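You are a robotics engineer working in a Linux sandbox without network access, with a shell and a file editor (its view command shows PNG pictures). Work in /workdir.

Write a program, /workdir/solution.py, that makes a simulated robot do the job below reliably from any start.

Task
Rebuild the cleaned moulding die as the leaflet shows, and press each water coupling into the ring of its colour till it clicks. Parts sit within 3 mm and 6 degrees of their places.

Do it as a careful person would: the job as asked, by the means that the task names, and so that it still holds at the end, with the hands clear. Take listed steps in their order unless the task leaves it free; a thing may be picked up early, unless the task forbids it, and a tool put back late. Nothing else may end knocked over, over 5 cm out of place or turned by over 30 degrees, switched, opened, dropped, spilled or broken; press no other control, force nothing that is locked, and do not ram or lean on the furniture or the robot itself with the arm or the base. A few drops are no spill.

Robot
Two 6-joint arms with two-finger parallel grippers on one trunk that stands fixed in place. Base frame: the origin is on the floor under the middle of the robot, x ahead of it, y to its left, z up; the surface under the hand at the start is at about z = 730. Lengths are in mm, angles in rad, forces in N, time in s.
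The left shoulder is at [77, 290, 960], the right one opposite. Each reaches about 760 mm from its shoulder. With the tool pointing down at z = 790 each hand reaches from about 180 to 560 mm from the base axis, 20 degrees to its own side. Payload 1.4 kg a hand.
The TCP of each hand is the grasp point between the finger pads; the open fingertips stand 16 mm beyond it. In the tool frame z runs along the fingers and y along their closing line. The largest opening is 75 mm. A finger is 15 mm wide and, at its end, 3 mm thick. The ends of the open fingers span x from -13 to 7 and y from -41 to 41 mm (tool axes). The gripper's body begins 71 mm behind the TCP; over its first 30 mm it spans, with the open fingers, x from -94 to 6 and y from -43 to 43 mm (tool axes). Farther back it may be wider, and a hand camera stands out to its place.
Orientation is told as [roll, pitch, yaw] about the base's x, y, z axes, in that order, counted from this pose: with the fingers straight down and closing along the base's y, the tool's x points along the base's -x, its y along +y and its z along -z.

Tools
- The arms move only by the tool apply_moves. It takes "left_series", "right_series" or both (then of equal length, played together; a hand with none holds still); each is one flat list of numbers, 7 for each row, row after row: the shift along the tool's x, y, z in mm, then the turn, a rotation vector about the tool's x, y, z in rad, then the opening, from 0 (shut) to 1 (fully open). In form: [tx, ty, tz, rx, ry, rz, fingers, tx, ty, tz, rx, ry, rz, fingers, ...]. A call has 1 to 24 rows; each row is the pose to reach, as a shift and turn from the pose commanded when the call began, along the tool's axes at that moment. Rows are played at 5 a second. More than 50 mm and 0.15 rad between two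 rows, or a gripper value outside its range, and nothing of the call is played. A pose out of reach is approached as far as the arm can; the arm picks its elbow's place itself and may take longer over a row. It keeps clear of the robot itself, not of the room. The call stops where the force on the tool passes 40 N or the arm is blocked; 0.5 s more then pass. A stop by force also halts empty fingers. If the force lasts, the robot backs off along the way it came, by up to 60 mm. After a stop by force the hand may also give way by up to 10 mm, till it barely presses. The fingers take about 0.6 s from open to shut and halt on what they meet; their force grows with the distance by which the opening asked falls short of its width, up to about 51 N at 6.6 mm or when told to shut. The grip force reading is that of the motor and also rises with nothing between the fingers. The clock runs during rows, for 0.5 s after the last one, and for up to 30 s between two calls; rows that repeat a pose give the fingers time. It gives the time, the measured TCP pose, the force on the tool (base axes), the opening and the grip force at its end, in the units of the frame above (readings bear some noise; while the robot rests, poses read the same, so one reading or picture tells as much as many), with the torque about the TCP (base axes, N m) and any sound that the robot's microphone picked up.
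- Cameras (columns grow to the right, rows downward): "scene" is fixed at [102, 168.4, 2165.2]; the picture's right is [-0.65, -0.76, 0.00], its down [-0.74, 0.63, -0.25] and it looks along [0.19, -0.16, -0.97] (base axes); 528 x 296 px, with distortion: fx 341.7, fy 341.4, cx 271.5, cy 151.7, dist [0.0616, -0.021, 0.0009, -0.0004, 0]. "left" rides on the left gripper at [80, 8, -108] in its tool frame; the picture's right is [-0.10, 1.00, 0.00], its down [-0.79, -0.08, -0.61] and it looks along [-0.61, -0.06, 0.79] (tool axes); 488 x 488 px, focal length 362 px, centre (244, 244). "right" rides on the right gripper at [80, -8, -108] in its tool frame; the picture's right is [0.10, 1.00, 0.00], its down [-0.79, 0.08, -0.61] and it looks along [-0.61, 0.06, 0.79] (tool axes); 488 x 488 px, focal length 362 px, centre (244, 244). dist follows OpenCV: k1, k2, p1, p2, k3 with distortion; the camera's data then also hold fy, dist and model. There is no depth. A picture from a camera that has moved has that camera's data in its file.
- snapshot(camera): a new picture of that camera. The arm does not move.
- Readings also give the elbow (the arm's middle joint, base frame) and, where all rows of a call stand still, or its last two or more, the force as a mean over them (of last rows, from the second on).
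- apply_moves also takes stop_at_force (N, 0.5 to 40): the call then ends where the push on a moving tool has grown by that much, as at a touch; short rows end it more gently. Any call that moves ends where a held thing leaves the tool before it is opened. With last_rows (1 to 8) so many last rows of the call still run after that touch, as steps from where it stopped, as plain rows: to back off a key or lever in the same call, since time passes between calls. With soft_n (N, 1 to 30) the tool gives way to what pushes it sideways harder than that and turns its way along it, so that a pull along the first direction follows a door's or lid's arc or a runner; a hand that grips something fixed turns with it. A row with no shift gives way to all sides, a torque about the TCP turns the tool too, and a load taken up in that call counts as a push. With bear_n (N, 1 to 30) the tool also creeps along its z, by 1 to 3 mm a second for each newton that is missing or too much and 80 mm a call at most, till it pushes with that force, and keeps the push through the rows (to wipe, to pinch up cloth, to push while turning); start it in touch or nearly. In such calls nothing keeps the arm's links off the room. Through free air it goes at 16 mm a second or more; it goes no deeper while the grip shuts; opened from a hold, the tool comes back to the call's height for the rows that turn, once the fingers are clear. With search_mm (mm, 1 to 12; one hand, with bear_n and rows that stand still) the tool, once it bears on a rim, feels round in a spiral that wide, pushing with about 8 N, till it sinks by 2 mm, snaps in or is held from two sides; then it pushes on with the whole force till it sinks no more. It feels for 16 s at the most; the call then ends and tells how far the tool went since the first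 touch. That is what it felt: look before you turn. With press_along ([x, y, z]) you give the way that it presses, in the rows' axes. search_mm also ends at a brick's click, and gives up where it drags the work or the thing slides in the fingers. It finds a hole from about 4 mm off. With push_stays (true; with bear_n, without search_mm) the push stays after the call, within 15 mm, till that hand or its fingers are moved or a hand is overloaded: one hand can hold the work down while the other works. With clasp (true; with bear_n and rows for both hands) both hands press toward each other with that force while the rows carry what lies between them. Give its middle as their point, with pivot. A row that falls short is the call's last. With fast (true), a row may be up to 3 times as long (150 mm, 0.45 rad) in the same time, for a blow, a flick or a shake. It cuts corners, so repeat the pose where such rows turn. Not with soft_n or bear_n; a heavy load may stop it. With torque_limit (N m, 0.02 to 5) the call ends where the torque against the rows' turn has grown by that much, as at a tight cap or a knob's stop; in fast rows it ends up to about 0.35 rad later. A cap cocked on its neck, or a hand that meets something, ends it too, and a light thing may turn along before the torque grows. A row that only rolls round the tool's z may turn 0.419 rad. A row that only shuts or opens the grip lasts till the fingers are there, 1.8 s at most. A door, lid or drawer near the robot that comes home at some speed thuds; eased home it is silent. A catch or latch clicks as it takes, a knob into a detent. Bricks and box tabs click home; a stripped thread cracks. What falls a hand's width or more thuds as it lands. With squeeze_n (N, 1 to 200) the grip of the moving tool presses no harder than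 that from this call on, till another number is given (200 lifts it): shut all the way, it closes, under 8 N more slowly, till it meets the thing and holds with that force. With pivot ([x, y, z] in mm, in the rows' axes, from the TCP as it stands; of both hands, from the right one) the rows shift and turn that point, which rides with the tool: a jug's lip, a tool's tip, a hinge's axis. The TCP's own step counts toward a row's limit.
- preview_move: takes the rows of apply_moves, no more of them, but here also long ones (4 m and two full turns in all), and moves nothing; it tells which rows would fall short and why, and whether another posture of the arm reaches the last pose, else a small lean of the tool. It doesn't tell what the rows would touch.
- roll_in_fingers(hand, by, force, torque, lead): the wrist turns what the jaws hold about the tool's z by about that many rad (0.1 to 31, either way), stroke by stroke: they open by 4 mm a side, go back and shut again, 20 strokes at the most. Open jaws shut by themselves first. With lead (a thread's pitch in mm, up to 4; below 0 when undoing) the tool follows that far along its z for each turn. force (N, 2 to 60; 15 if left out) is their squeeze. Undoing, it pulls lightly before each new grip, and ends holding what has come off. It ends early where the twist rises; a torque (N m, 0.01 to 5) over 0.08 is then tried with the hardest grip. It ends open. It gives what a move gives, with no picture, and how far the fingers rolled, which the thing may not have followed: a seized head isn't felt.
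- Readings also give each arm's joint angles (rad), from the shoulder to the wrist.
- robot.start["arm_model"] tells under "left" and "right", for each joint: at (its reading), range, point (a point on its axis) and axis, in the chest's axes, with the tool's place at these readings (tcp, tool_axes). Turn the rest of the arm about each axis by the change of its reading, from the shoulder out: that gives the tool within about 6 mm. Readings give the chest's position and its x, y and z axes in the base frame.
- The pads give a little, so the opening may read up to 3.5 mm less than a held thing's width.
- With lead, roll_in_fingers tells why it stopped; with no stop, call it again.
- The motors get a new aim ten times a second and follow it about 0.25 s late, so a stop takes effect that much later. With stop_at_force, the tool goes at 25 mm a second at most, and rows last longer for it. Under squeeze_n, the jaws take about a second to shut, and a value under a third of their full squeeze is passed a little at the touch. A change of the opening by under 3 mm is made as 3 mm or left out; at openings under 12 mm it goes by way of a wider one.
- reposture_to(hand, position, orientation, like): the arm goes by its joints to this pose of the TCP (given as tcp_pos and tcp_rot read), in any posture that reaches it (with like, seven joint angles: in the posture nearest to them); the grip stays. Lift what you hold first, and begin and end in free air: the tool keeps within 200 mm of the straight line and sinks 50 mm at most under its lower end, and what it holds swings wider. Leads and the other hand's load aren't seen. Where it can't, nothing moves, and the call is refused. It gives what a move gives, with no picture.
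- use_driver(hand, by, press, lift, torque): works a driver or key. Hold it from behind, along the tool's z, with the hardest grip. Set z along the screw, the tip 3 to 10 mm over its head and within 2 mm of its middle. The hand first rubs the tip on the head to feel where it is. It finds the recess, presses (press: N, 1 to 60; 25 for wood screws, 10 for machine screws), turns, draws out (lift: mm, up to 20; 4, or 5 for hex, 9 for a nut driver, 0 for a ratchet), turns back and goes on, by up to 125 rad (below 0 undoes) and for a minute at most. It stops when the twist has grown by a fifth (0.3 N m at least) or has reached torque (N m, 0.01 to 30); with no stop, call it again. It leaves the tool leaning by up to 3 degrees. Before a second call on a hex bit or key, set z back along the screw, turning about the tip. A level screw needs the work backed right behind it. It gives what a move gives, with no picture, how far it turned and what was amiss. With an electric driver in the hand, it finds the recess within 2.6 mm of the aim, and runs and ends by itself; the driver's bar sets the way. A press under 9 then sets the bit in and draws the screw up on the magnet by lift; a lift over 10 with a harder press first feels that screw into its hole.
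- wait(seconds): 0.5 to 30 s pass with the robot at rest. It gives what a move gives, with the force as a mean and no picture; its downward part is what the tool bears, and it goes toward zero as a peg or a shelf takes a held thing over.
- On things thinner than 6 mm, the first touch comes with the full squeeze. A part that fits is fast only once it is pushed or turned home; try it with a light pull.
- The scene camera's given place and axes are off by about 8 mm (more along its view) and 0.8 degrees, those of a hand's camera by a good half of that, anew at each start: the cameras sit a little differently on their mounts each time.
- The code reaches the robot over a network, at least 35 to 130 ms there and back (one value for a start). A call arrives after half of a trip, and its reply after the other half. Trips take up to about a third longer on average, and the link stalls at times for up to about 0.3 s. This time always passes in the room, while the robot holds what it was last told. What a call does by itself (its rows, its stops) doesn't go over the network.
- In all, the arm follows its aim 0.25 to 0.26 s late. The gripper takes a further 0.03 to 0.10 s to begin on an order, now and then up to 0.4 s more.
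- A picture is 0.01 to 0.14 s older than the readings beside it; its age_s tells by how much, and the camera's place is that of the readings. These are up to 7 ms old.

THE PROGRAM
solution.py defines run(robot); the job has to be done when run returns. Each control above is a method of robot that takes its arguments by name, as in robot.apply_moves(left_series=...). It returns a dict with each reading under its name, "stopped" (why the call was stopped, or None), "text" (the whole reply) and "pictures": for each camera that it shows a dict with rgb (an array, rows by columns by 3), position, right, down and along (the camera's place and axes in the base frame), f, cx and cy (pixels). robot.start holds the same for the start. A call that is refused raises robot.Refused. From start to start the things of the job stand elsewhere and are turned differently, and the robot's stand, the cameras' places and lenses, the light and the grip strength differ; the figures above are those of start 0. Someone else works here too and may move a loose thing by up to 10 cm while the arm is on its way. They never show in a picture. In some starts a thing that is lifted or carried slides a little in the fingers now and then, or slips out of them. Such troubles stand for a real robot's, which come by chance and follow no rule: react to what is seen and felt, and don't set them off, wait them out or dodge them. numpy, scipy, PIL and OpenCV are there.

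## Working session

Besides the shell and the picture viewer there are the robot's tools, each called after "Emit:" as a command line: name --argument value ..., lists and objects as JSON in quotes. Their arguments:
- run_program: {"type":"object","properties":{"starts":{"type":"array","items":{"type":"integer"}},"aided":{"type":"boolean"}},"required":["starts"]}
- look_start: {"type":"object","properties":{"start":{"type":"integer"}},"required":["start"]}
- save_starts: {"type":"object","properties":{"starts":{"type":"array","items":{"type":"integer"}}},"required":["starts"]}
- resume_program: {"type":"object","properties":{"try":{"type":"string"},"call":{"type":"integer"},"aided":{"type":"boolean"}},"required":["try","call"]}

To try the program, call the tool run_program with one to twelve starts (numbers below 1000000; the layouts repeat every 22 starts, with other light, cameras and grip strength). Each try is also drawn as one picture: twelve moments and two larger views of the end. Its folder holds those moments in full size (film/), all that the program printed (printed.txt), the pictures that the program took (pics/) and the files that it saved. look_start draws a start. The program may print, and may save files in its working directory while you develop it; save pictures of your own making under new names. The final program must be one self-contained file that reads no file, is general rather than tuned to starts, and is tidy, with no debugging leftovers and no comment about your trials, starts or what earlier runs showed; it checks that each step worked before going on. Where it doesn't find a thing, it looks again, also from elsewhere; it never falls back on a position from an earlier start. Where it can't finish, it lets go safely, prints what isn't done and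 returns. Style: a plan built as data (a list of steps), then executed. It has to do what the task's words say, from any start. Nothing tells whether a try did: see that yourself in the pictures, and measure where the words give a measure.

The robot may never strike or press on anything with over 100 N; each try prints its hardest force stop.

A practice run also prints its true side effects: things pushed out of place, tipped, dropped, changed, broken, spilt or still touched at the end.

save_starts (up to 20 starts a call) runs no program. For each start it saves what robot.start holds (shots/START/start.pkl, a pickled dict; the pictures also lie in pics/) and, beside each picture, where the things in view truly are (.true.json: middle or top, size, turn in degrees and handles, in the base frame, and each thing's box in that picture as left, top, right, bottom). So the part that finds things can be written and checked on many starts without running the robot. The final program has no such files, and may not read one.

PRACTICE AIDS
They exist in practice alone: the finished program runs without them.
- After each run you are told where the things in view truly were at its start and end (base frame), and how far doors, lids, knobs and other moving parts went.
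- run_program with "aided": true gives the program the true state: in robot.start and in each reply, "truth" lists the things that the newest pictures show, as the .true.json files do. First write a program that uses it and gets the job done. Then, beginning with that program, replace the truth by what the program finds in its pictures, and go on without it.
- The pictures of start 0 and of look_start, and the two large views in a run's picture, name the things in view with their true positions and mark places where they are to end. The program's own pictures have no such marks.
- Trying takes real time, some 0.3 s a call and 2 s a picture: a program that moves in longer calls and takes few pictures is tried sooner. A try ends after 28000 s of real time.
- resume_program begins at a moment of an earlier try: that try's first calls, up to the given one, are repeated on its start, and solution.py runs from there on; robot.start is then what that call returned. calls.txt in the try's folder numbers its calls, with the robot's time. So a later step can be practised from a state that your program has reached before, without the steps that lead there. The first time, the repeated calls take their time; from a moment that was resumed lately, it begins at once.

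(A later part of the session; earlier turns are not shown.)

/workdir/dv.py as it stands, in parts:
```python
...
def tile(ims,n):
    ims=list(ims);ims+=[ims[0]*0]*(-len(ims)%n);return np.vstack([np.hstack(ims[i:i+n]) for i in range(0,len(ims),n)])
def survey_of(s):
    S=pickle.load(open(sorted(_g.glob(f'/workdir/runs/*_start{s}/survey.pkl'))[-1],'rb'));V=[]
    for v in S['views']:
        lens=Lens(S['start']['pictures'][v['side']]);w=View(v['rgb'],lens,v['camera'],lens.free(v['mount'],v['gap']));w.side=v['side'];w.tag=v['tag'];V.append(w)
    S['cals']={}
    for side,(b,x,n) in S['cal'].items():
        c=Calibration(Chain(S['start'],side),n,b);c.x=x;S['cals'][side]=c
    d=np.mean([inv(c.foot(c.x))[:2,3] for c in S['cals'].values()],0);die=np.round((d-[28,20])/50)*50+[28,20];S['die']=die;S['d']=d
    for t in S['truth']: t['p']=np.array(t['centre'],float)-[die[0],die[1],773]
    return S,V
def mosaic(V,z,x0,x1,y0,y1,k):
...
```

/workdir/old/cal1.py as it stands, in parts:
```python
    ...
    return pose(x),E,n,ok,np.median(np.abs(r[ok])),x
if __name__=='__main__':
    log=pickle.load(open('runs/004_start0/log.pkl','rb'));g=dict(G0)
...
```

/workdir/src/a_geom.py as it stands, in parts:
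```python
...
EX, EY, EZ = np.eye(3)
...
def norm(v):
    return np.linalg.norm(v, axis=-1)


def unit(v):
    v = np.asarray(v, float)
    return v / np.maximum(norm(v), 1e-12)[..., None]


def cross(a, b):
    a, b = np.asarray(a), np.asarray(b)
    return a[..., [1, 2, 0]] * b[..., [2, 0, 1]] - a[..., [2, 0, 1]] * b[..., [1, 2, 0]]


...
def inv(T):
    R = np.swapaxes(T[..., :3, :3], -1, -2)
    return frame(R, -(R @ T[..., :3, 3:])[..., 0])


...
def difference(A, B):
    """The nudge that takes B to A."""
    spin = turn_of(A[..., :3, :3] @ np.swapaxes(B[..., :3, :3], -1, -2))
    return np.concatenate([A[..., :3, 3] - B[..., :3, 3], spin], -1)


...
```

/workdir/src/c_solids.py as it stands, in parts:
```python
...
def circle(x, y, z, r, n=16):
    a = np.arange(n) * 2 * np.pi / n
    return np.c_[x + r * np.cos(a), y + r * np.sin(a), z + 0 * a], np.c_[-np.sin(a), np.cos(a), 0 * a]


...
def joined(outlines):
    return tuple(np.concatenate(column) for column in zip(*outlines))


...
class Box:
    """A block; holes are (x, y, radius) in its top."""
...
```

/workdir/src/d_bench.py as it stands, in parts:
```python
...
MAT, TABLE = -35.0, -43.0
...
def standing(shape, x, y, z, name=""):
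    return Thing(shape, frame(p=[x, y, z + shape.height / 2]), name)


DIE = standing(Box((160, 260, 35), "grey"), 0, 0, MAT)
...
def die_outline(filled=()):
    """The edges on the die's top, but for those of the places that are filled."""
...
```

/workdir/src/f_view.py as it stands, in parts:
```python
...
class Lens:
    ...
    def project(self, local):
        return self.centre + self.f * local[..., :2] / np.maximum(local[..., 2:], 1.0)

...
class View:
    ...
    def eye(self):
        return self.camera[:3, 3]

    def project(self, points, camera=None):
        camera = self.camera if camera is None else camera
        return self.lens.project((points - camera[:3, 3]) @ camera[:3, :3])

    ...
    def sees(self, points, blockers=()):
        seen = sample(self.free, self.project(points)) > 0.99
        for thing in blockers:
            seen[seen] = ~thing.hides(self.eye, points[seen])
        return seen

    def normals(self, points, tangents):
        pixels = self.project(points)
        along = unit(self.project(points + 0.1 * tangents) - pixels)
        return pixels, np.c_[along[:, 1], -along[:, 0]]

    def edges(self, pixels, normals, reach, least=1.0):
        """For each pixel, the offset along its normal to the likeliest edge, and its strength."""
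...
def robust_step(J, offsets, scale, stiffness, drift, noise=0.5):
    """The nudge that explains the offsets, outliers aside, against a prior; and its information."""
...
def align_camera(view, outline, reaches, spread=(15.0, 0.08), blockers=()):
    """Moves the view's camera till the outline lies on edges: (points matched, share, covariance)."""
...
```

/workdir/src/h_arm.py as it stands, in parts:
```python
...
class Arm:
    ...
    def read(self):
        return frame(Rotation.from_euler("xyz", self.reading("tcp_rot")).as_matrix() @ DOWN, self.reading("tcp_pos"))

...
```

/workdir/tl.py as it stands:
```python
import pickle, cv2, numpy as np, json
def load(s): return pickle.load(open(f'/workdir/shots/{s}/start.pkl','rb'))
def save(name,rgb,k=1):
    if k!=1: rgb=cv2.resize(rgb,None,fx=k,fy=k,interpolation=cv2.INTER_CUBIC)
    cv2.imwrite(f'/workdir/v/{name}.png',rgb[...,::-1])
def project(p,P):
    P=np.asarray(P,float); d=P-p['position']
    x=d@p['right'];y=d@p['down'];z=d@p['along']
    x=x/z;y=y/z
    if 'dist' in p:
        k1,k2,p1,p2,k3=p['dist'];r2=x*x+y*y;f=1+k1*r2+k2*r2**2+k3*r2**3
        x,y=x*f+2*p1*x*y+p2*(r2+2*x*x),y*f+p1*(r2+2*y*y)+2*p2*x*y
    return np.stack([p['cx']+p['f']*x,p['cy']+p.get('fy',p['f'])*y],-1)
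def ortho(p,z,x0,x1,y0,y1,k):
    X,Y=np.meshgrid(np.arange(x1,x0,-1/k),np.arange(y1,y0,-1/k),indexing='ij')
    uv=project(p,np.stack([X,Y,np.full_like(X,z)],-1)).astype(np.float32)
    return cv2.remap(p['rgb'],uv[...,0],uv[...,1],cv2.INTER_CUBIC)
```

View /workdir/v/m.png

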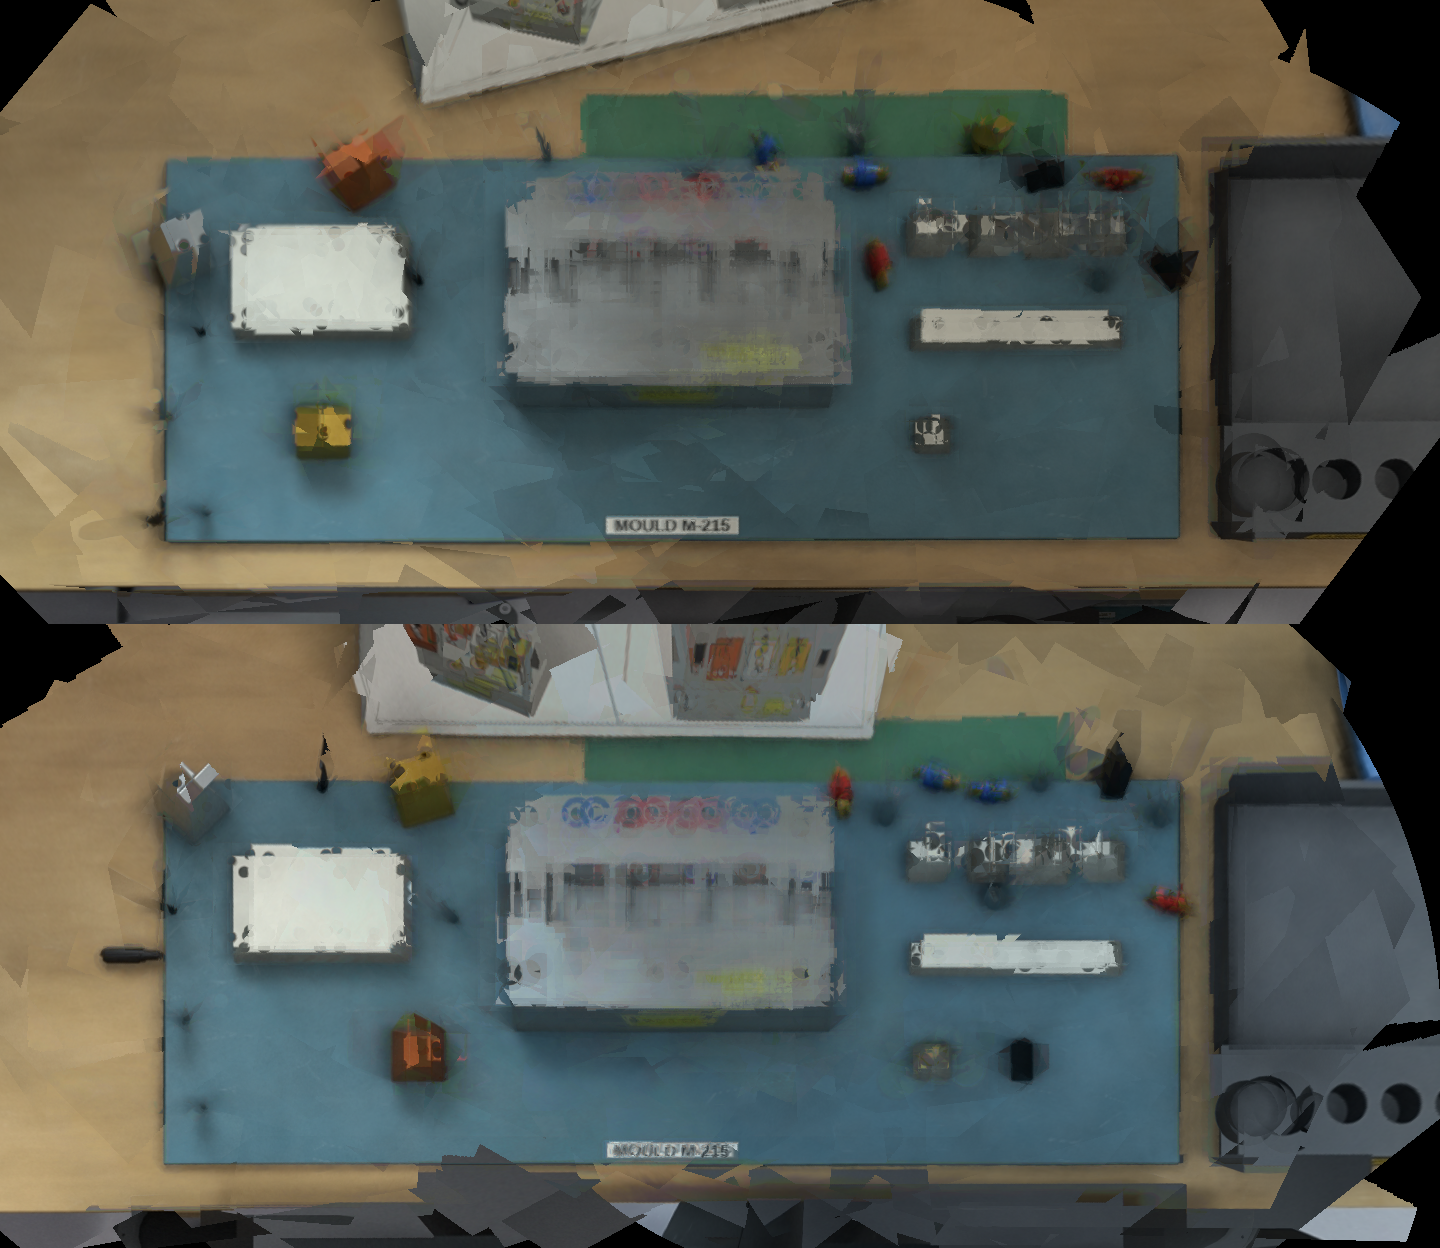

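```bash
cd /workdir; cat > t1.py <<'E'
exec(open('dv.py').read())
S,V=survey_of(2)
L=[v for v in V if v.tag=='survey']
save('m',tile([v.rgb for v in L[:12]],4));save('m2',tile([v.rgb for v in L[12:]],4))
E
(ulimit -v 2500000; timeout 500 python3 t1.py)
```

```text
(no output)
```

View /workdir/v/m.png

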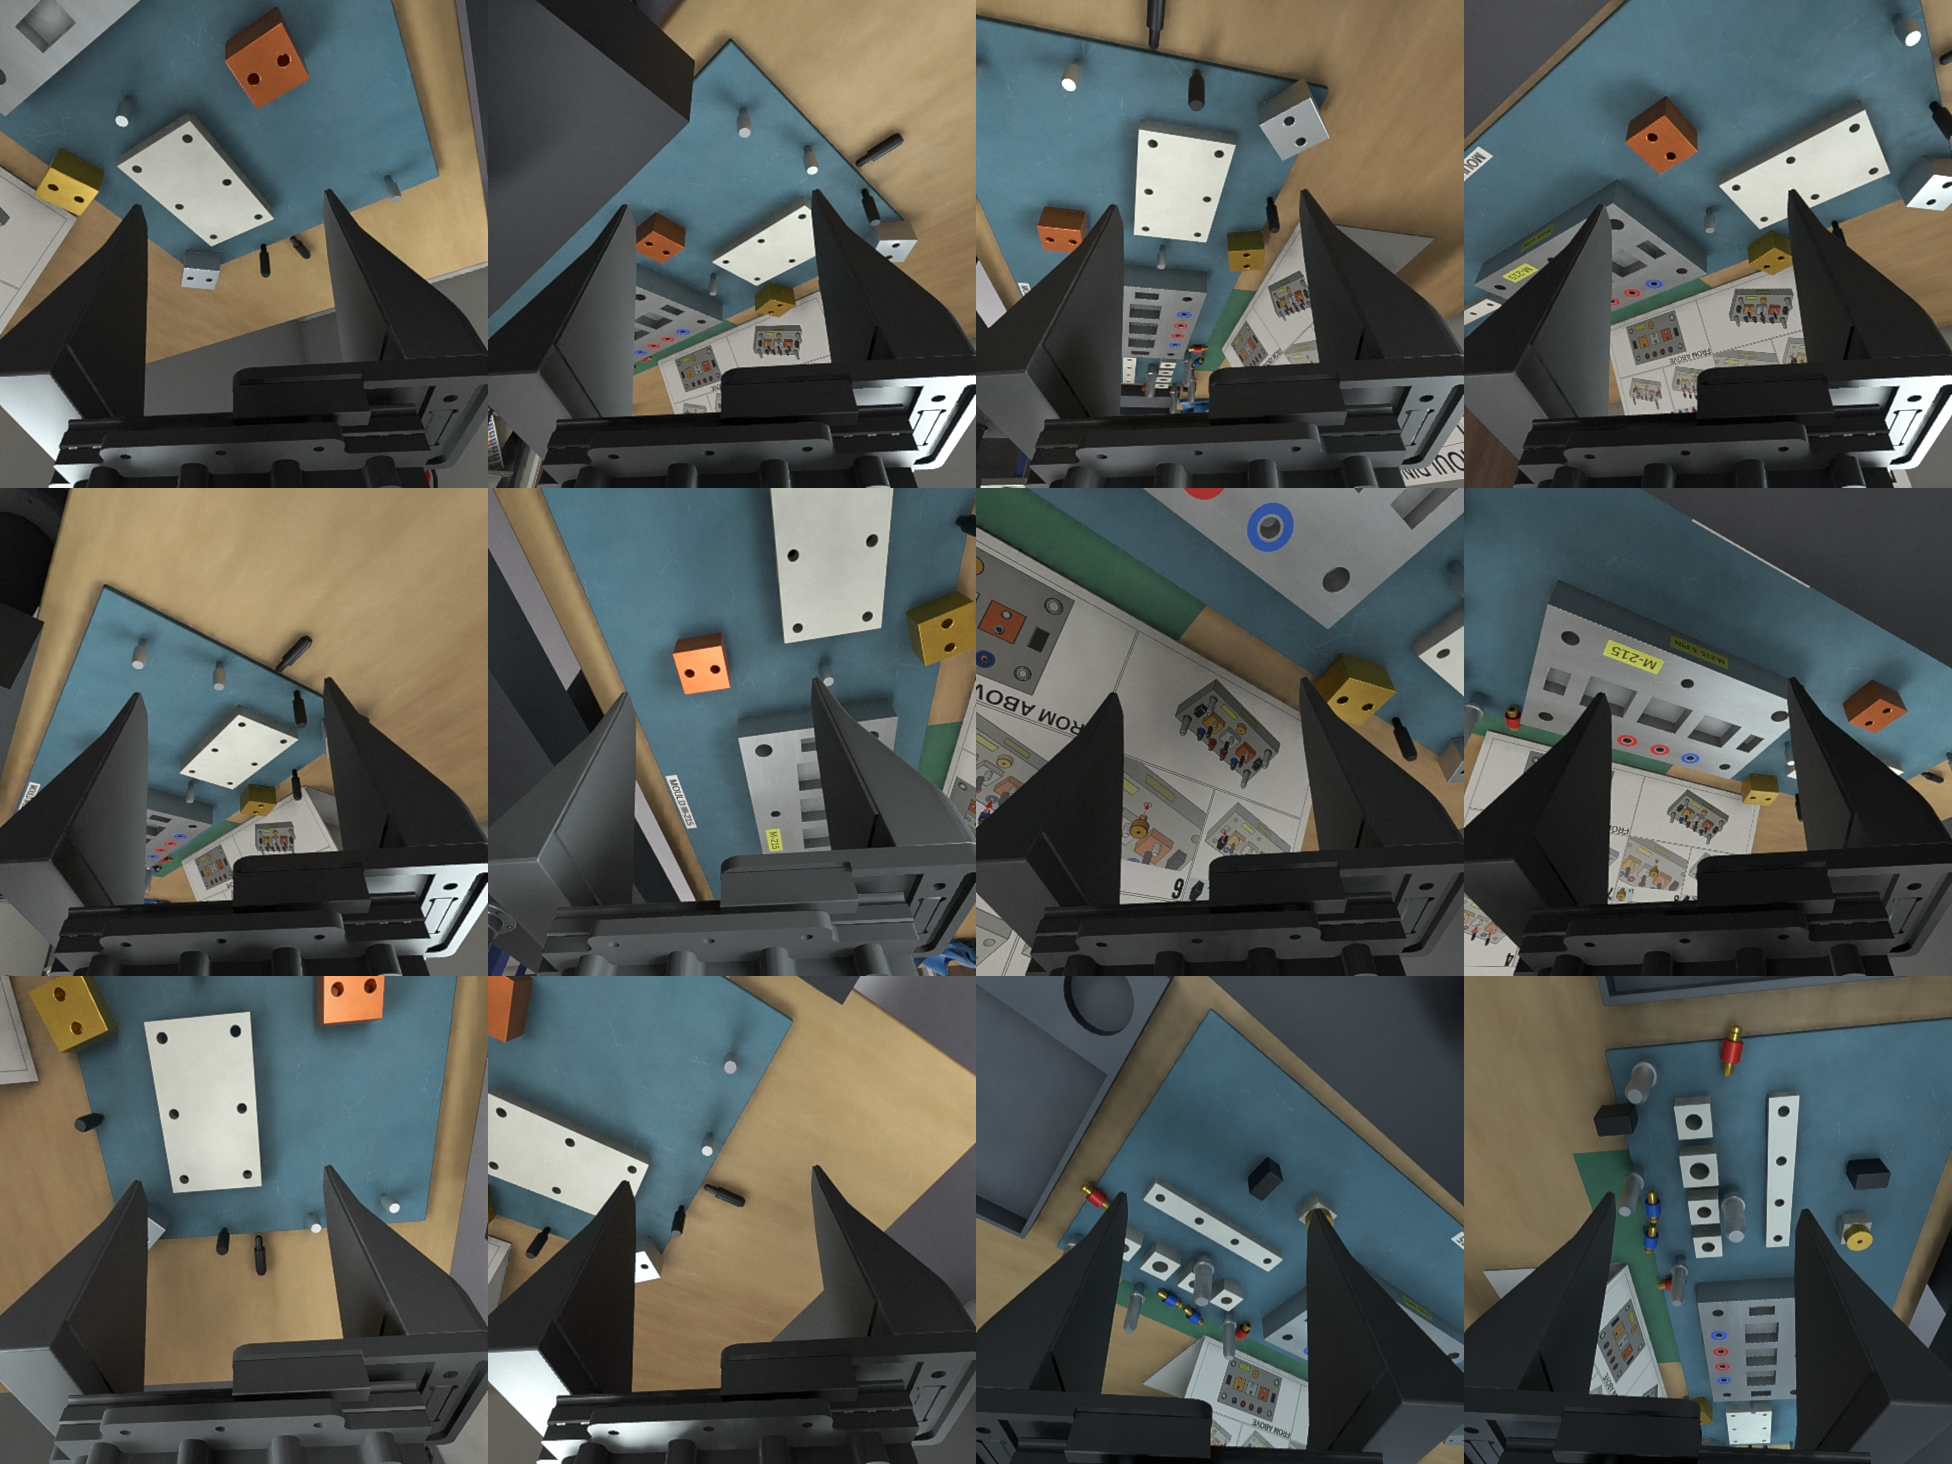

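View /workdir/v/m2.png

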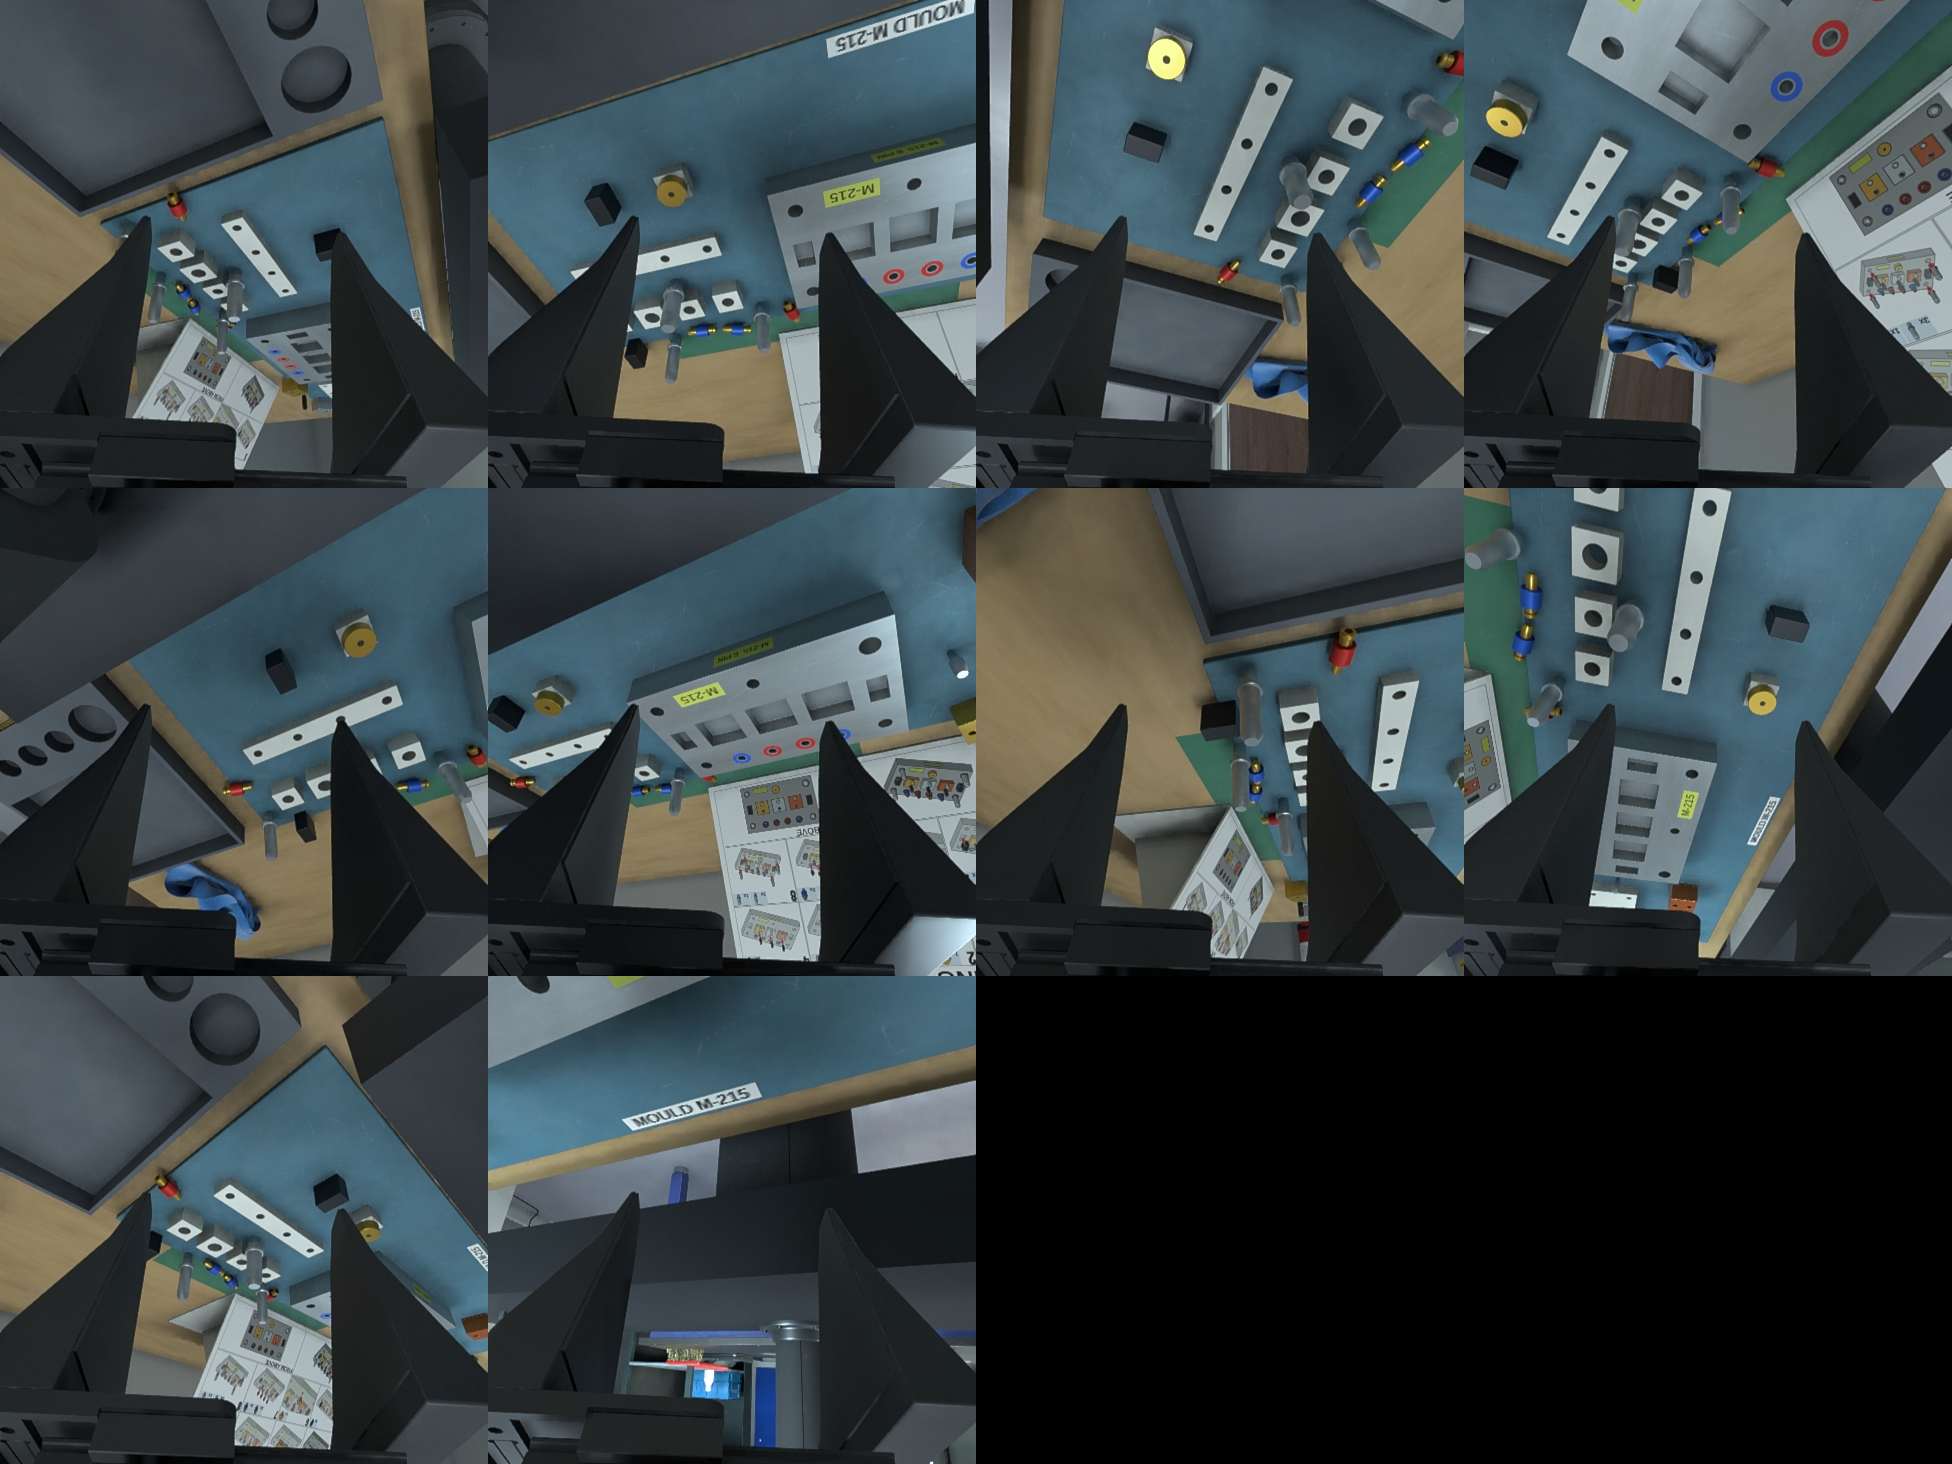

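```bash
cd /workdir; cat > t1.py <<'E'
exec(open('dv.py').read())
def fitgen(make,x0,VV,reaches=(6,4,3,2,2),blockers=()):
    x=np.array(x0,float)
    for reach in reaches:
        JJ=[];oo=[]
        for v in VV:
            P,T,seen=make(x,v.eye,None)
            if not len(P): continue
            ok=v.sees(P,blockers)&(unit(v.eye-P)[:,2]>.45)
            if ok.sum()<4: continue
            px,n=v.normals(P[ok],T[ok]);o,st=v.edges(px,n,reach,2.5)
            J=np.array([((v.project(make(x+d,v.eye,seen)[0][ok])-px)*n).sum(1)/.01 for d in np.eye(len(x))*.01]).T
            JJ.append(J[st>0]);oo.append(o[st>0])
        J=np.vstack(JJ);o=np.concatenate(oo);dx,I=robust_step(J,o,reach/2.5,np.eye(len(x))*.01,0*x);x+=dx
    return x,np.sqrt(np.diag(np.linalg.inv(I))),len(o),np.median(np.abs(o-J@dx))
def top(holes,n=(12,12)):
    def make(x,eye,seen):
        cx,cy,z,l,w=x[:5];out=[]
        for al,ac,a,b,k in ((EX,EY,l,w,n[0]),(EY,EX,w,l,n[1])):
            t=((np.arange(k)+.5)/k-.5)*(a-2)
            for s in(-1,1): out.append((np.array([cx,cy,z])+t[:,None]*al+s*b/2*ac,np.tile(al,(k,1))))
        for i in range(holes): out.append(circle(x[6+2*i],x[7+2*i],z,x[5],12))
        return (*joined(out),None)
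    return make
if __name__=='__main__':
  VV=[]
  for s in (1,3,4,7): VV+=survey_of(s)[1]
  ims=[]
  for z in (-20,-15):
    ims.append(np.hstack([mosaic(VV[::2],z,-130,100,200,390,3)[0],mosaic(VV[::2],z,-130,100,-400,-180,3)[0]]))
  save('m',np.vstack(ims))
E
cp t1.py fitgen.py; (ulimit -v 2500000; timeout 500 python3 t1.py)
```

```text
(no output)
```

View /workdir/v/m.png

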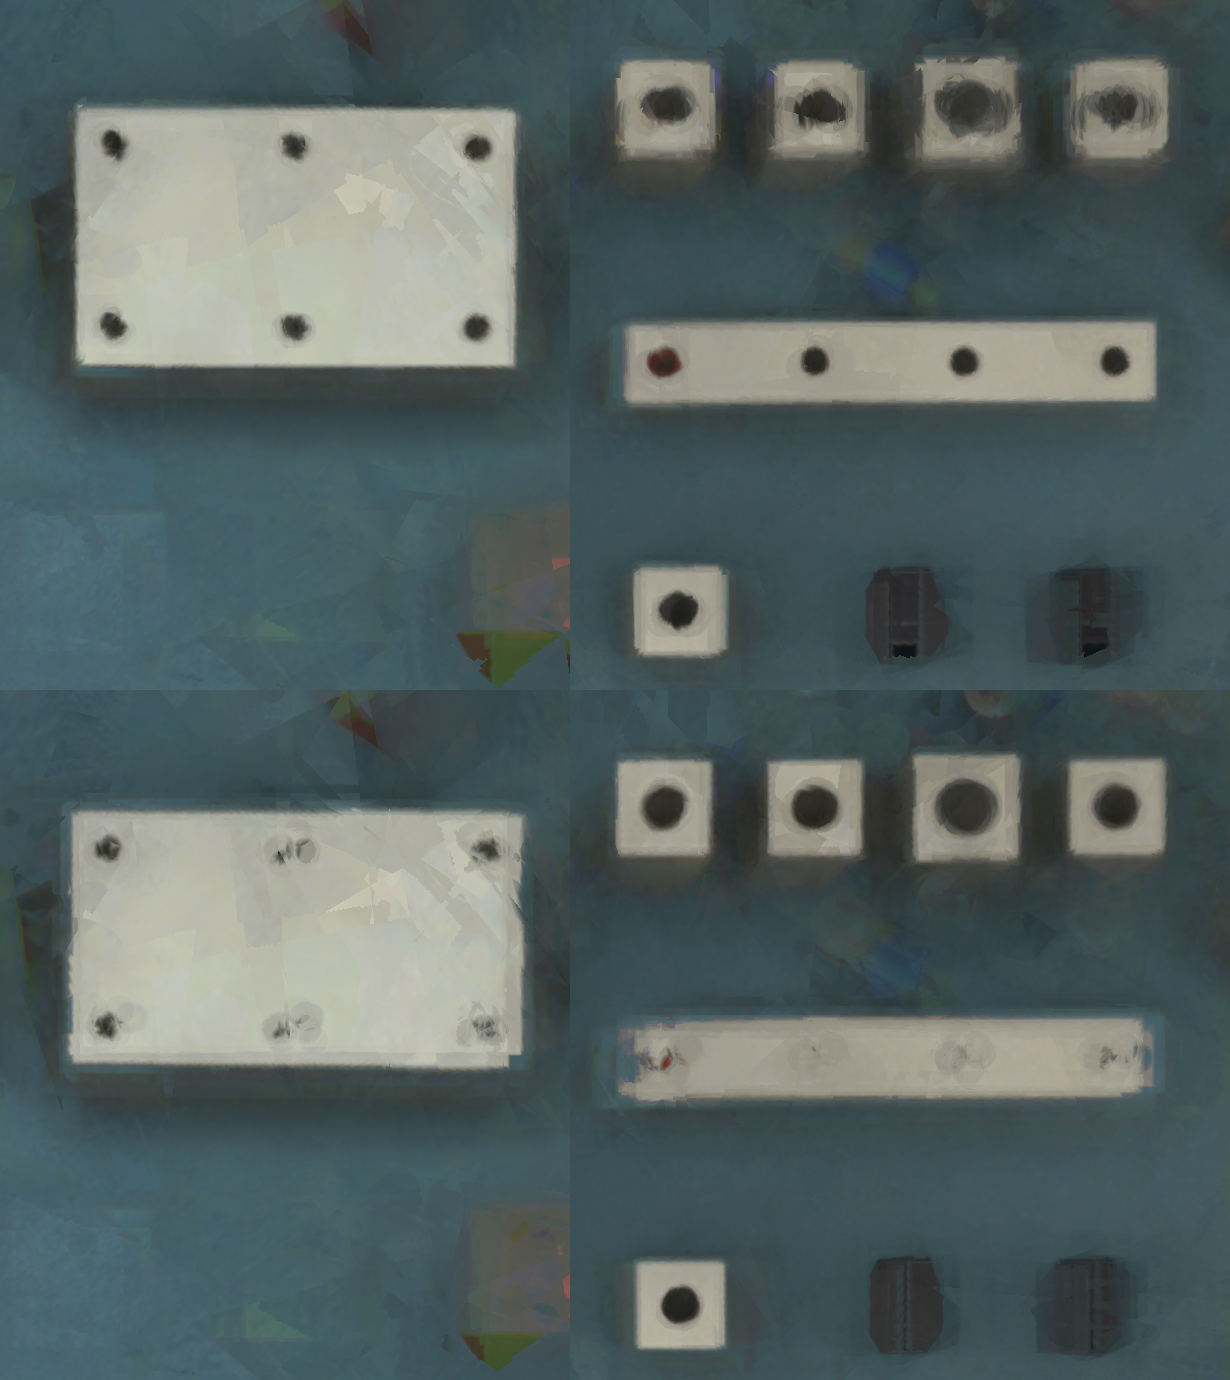

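```bash
cd /workdir; cat > t2.py <<'E'
__name__='x';exec(open('fitgen.py').read())
for ss in ((1,3),(4,7),(9,14)):
  VV=[]
  for s in ss: VV+=survey_of(s)[1]
  for name,x0,h in (('plate',[22,292,-21,86,146,4.3]+[c for X in(-8,52) for Y in (232,292,352) for c in (X,Y)],6),
                  ('bar',[-20,-287,-21,27,177,4.4]+[c for Y in (-211,-261,-311,-361) for c in (-20,Y)],4),
                  ('b1',[61,-211,-16,31,31,7.3,61,-211],1),('b2',[61,-261,-16,31,31,7.3,61,-261],1),('b3',[61,-311,-16,35,35,9.3,61,-311],1),('b4',[61,-361,-16,31,31,7.3,61,-361],1),('sp',[-105,-216,-15,29,29,6.3,-105,-216],1)):
    x,sd,n,r=fitgen(top(h),x0,VV,(8,6,4,3,2,2),[DIE]);print(name,x.round(1),n,round(r,2))
E
(ulimit -v 2500000; timeout 550 python3 t2.py)
```

```text
plate [ 20.5 291.1 -20.2  86.8 147.3   3.3  -9.8 231.   -9.9 291.4 -10.  351.4  50.3 231.   50.3 291.3  50.2 351.4] 2432 0.53
bar [ -18.3 -286.6  -23.2   27.3  179.     4.3  -19.1 -210.9  -18.3 -261.7  -18.1 -312.   -18.1 -362.5] 1923 0.67
b1 [  61.7 -211.   -15.7   32.6   32.3    6.5   61.7 -211.2] 1593 0.49
b2 [  61.8 -261.9  -16.    32.5   33.5    6.4   62.  -262. ] 1367 0.51
b3 [  61.8 -312.3  -15.3   36.3   36.7    8.8   61.6 -313.2] 982 0.65
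b4 [  61.8 -361.2  -13.9   32.2   32.7    6.5   61.8 -362.4] 913 0.53
sp [-103.6 -216.6  -16.6   30.    29.7    5.7 -103.7 -216.8] 853 0.63
plate [ 21.7 291.8 -20.1  86.5 147.3   3.7  -8.9 231.5  -8.5 291.9  -8.  352.6  51.  231.4  51.5 291.7  52.3 352.7] 2406 0.5
bar [ -20.  -285.7  -22.7   27.3  177.3    4.2  -20.1 -210.9  -20.  -261.   -19.8 -311.   -19.5 -361.2] 2127 0.49
b1 [  60.4 -210.8  -15.    32.2   32.2    6.6   60.3 -210.8] 1584 0.42
b2 [  59.8 -261.5  -14.    31.9   33.2    6.5   60.1 -261.7] 1301 0.57
b3 [  59.7 -311.8  -13.5   35.8   37.     8.7   59.8 -311.6] 1140 0.5
b4 [  59.7 -361.7  -13.1   31.9   32.5    6.7   59.8 -361.7] 990 0.5
sp [-105.3 -215.7  -16.7   29.7   30.     5.7 -105.2 -215.8] 1060 0.44
plate [ 21.2 291.5 -20.   86.3 147.    3.7  -9.1 231.3  -8.7 291.8  -8.5 352.   50.9 231.2  51.2 291.7  51.7 351.9] 2742 0.44
bar [ -20.2 -285.3  -22.1   26.9  176.9    4.4  -20.2 -210.5  -20.3 -260.7  -20.3 -310.6  -20.5 -360.3] 2144 0.46
b1 [  60.1 -210.4  -14.5   31.7   31.8    6.8   60.2 -210.3] 1749 0.32
b2 [  60.  -260.3  -14.2   31.8   32.5    6.8   60.1 -260.3] 1275 0.33
b3 [  59.7 -310.4  -13.8   36.1   35.9    8.8   59.6 -310.6] 1154 0.38
b4 [  59.8 -360.5  -13.5   32.1   32.3    6.9   59.6 -360.6] 1044 0.41
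sp [-105.4 -215.8  -15.9   29.6   29.7    5.9 -105.5 -215.7] 1011 0.32
```

```bash
cd /workdir; cat > t2.py <<'E'
__name__='x';exec(open('fitgen.py').read())
G={'plate':[20,290,-21,86,146,3.8]+[c for X in(-10,50) for Y in (230,290,350) for c in (X,Y)],
   'bar':[-20,-285,-22,26.5,176.5,4.4]+[c for Y in (-210,-260,-310,-360) for c in (-20,Y)],
   'b1':[60,-210,-14.5,31.5,31.5,7,60,-210],'b2':[60,-260,-14.5,31.5,31.5,7,60,-260],'b3':[60,-310,-14.5,35.5,35.5,9,60,-310],'b4':[60,-360,-14.5,31.5,31.5,7,60,-360],'sp':[-105,-215,-16,29.5,29.5,6,-105,-215],
   'mat':[-30,0,-35,320,840,0]}
VV=[]
for s in (4,7,9,14): VV+=survey_of(s)[1]
for v in VV: v.c0=v.camera
for it in range(3):
  B=[DIE]+[standing(Box((g[3],g[4],g[2]-MAT),''),g[0],g[1],MAT) for k,g in G.items() if k!='mat']
  out=joined([die_outline()]+[top((len(g)-6)//2,(max(5,int(g[3]/6)),max(5,int(g[4]/6))))(np.array(g,float),0,0)[:2] for g in G.values()])
  R=[]
  for v in VV:
    v.camera=v.c0;n,sh,cov=align_camera(v,out,(5,3,2,2),(2,.006),B);v.n=n;R.append((n,sh,norm(difference(v.camera,v.c0)[:3]),1e3*norm(difference(v.camera,v.c0)[3:])))
  print(np.percentile(R,[10,50,90],axis=0))
  for name,g in G.items():
    x,sd,n,r=fitgen(top((len(g)-6)//2,(max(5,int(g[3]/6)),max(5,int(g[4]/6)))),g,[v for v in VV if v.n>150],(3,2,2),[DIE]);print(name,x.round(2),n,round(r,2));g[2:6]=x[2:6]
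E
(ulimit -v 2500000; timeout 550 python3 t2.py)
```

```text
[[217.2     0.681   0.63    1.768]
 [460.5     0.794   1.928   6.036]
 [667.3     0.887   4.381  13.453]]
plate [ 20.03 290.13 -20.5   86.29 146.14   3.67  -9.85 229.99 -10.06 289.91 -10.19 350.14  50.25 230.    50.01 289.83  49.88 350.01] 6226 0.24
bar [ -20.06 -285.05  -21.99   27.04  177.21    4.41  -19.96 -209.99  -19.99 -260.02  -20.03 -310.07  -20.06 -360.07] 5246 0.16
b1 [  60.04 -210.07  -14.22   31.88   31.96    6.85   60.13 -210.01] 1825 0.21
b2 [  60.02 -260.05  -14.19   31.85   32.13    6.87   60.07 -259.99] 1407 0.21
b3 [  59.99 -310.03  -14.04   35.89   36.19    8.86   60.07 -310.08] 1264 0.22
b4 [  59.97 -360.09  -13.92   31.95   32.05    6.87   60.01 -360.09] 1108 0.21
sp [-105.12 -214.99  -15.87   29.75   29.74    5.88 -105.11 -214.94] 1114 0.19
mat [-30.4   -0.   -35.16 319.1  839.94   0.  ] 11984 0.21
[[229.5     0.73    0.498   1.508]
 [483.      0.841   1.408   4.832]
 [707.8     0.93    4.581  10.711]]
plate [ 20.01 290.05 -20.11  86.29 146.17   3.67  -9.87 229.93 -10.06 289.87 -10.21 350.02  50.23 229.96  50.04 289.86  49.93 349.99] 6203 0.17
bar [ -20.02 -285.05  -21.93   27.03  177.22    4.42  -19.96 -209.97  -19.97 -260.05  -19.98 -310.09  -20.   -360.1 ] 5234 0.15
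b1 [  60.04 -210.03  -14.11   31.9    31.99    6.85   60.12 -209.97] 1818 0.2
b2 [  60.05 -260.05  -14.06   31.86   32.18    6.88   60.12 -260.01] 1406 0.2
b3 [  60.01 -310.06  -13.92   35.91   36.18    8.86   60.11 -310.09] 1337 0.19
b4 [  59.98 -360.1   -13.77   31.94   32.04    6.86   60.04 -360.12] 1107 0.18
sp [-105.04 -214.96  -15.9    29.68   29.71    5.9  -104.99 -214.93] 1116 0.18
mat [-30.14   0.05 -35.34 318.79 839.85   0.  ] 12079 0.18
[[247.5     0.766   0.497   1.645]
 [491.5     0.868   1.21    4.217]
 [723.8     0.941   4.578  10.617]]
plate [ 20.01 289.99 -19.76  86.2  146.15   3.68  -9.9  229.92 -10.02 289.87 -10.12 350.01  50.14 229.92  50.03 289.88  49.94 350.  ] 6178 0.15
bar [ -20.   -285.04  -21.91   27.02  177.18    4.42  -19.96 -209.97  -19.96 -260.04  -19.96 -310.07  -19.97 -360.09] 5231 0.15
b1 [  60.   -210.02  -14.07   31.86   31.98    6.85   60.08 -209.96] 1816 0.19
b2 [  60.01 -260.03  -14.01   31.83   32.19    6.88   60.08 -260.  ] 1404 0.19
b3 [  59.98 -310.04  -13.89   35.89   36.16    8.86   60.09 -310.06] 1337 0.19
b4 [  59.96 -360.06  -13.75   31.93   32.03    6.85   60.03 -360.09] 1109 0.18
sp [-104.96 -214.95  -15.92   29.66   29.69    5.91 -104.91 -214.92] 1116 0.17
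mat [-30.08   0.04 -35.48 318.64 839.71   0.  ] 12099 0.15
```

```bash
cd /workdir; cat > t2.py <<'E'
exec(open('dv.py').read())
from collections import Counter
C=Counter();ALL={}
for s in range(20):
    S=pickle.load(open(sorted(_g.glob(f'/workdir/runs/*_start{s}/survey.pkl'))[-1],'rb'))
    _,V=None,None
    S,V=survey_of(s);T=[t for t in S['truth'] if any(k in t['name'] for k in ('insert','pin','pillar','lock b','sprue','coupling'))]
    ALL[s]=T
    print(s,len(T),'; '.join(f"{t['name'].split()[0]}{'P' if 'pillar' in t['name'] else ''} {t['tilt']}@{t['p'][0]:.0f},{t['p'][1]:.0f},{t['p'][2]:.0f}" for t in T if t['tilt']>0 and not('coupling' in t['name'] and 80<t['tilt']<112)))
    for t in T: C[t['name'].replace('red ','').replace('blue ',''),t['tilt']//5*5]+=1
print(sorted(C.items()))
pickle.dump(ALL,open('truth.pkl','wb'))
E
(ulimit -v 2500000; timeout 550 python3 t2.py)
```

```text
0 20 
1 20 
2 17 tall 90@-16,448,-37
3 20 tall 90@157,295,-37; guideP 93@177,-7,-33; lock 24@29,-429,-23; sprue 7@37,-221,-17
4 20 steel 14@139,257,-22; short 90@153,376,-37; brass 19@47,426,-21
5 16 
6 19 tall 90@158,107,-37; guideP 93@126,-473,-33
7 20 copper 15@9,426,-21; short 90@-117,474,-37; brass 15@135,381,-21
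8 18 short 90@124,300,-29; steel 12@36,432,-22
9 18 
10 20 short 90@-211,370,-37; steel 13@-73,430,-22; guideP 51@95,-446,-10; red 116@139,-302,-30; red 78@-178,-434,-33
11 19 
12 20 
13 20 brass 16@23,425,-21
14 20 guideP 93@193,-53,-33; lock 90@161,-254,-27
15 20 steel 14@4,427,-21; tall 90@94,338,-29
16 20 
17 18 short 90@150,112,-37; guideP 93@194,-358,-33
18 19 copper 12@142,152,-22; short 6@37,212,-18; blue 76@142,-114,-33
19 17 lock 29@140,-266,-23
[(('brass insert', 0), 17), (('brass insert', 15), 3), (('copper insert', 0), 18), (('copper insert', 10), 1), (('copper insert', 15), 1), (('guide pillar', 0), 55), (('guide pillar', 50), 1), (('guide pillar', 90), 4), (('lock block', 0), 37), (('lock block', 20), 1), (('lock block', 25), 1), (('lock block', 90), 1), (('short core pin', 0), 54), (('short core pin', 5), 1), (('short core pin', 90), 5), (('sprue bush', 0), 19), (('sprue bush', 5), 1), (('steel insert', 0), 16), (('steel insert', 10), 4), (('tall core pin', 0), 56), (('tall core pin', 90), 4), (('thick guide pillar', 0), 20), (('water coupling', 0), 5), (('water coupling', 75), 2), (('water coupling', 90), 52), (('water coupling', 95), 1), (('water coupling', 115), 1)]
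```

```bash
cd /workdir; cat >> dv.py <<'E'
def crop(v,c,size=50,k=5,up=None):
    "view re-aimed at c; size mm across"
    z=unit(c-v.eye);u=EZ if up is None else up;x=unit(cross(z,u));y=cross(z,x);t=(np.arange(size*k)-size*k/2)/k
    P=c+t[None,:,None]*x+t[:,None,None]*y
    im=cv2.remap(v.rgb,v.project(P).astype(np.float32),None,cv2.INTER_CUBIC)
    def to(Q):
        d=Q-v.eye;d=d*(norm(c-v.eye)/(d@z))[:,None];return np.c_[d@x,d@y]*k+size*k/2
    return im,to
def dots(im,px,col=(0,255,0)):
    for p in np.rint(px).astype(int):
        if 0<=p[0]<im.shape[1]-1 and 0<=p[1]<im.shape[0]-1: im[p[1]:p[1]+2,p[0]:p[0]+2]=col
    return im
def bright(im,g=.7): return (255*(im/255.)**g).astype(np.uint8)
E
cat > t2.py <<'E'
exec(open('dv.py').read())
ims=[]
for s,name,size in ((8,'short',45),(15,'tall',60),(2,'tall',60),(14,'guide',85),(9,'red',50),(9,'sprue',50),(9,'thick',85)):
    S,V=survey_of(s);t=max([t for t in S['truth'] if t['name'].startswith(name)],key=lambda t:t['tilt']);print(t)
    c=t['p'];L=sorted([v for v in V if v.sees(c+np.array([[0,0,0],[20,0,0],[-20,0,0],[0,20,0],[0,-20,0.]]),[DIE]).all()],key=lambda v:norm(v.eye-c)/(unit(v.eye-c)[2] if t['tilt'] else 1-.7*unit(v.eye-c)[2]))
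    ims+=[cv2.resize(bright(crop(v,c,size,5)[0]),(280,280)) for v in (L*5)[:5]]
save('m',tile(ims,5))
E
(ulimit -v 2500000; timeout 550 python3 t2.py)
```

```text
{'name': 'short core pin', 'centre': [552.0, 220.0, 744.0], 'size': [12.0, 12.0, 33.0], 'yaw': 93.0, 'tilt': 90, 'foot_top_z': [737.0, 751.0], 'p': array([124., 300., -29.])}
{'name': 'tall core pin', 'centre': [572.0, 308.0, 744.0], 'size': [12.0, 12.0, 47.0], 'yaw': -93.0, 'tilt': 90, 'foot_top_z': [737.0, 751.0], 'p': array([ 94., 338., -29.])}
{'name': 'tall core pin', 'centre': [362.0, 468.0, 736.0], 'size': [12.0, 12.0, 47.0], 'yaw': 0.0, 'tilt': 90, 'foot_top_z': [727.0, 745.0], 'p': array([-16., 448., -37.])}
{'name': 'guide pillar', 'centre': [621.0, 17.0, 740.0], 'size': [21.0, 21.0, 72.0], 'yaw': 90.0, 'tilt': 93, 'foot_top_z': [723.0, 756.0], 'p': array([193., -53., -33.])}
{'name': 'red water coupling', 'centre': [580.0, -98.0, 738.0], 'size': [17.0, 17.0, 38.0], 'yaw': -87.0, 'tilt': 90, 'foot_top_z': [730.0, 747.0], 'p': array([ 152., -118.,  -35.])}
{'name': 'sprue bush', 'centre': [545.0, -165.0, 753.0], 'size': [28.0, 28.0, 31.0], 'yaw': -166.0, 'tilt': 0, 'foot_top_z': [738.0, 769.0], 'p': array([ 117., -185.,  -20.])}
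{'name': 'thick guide pillar', 'centre': [447.0, -227.0, 774.0], 'size': [25.0, 25.0, 72.0], 'yaw': 113.0, 'tilt': 0, 'foot_top_z': [738.0, 810.0], 'p': array([  19., -247.,    1.])}
```

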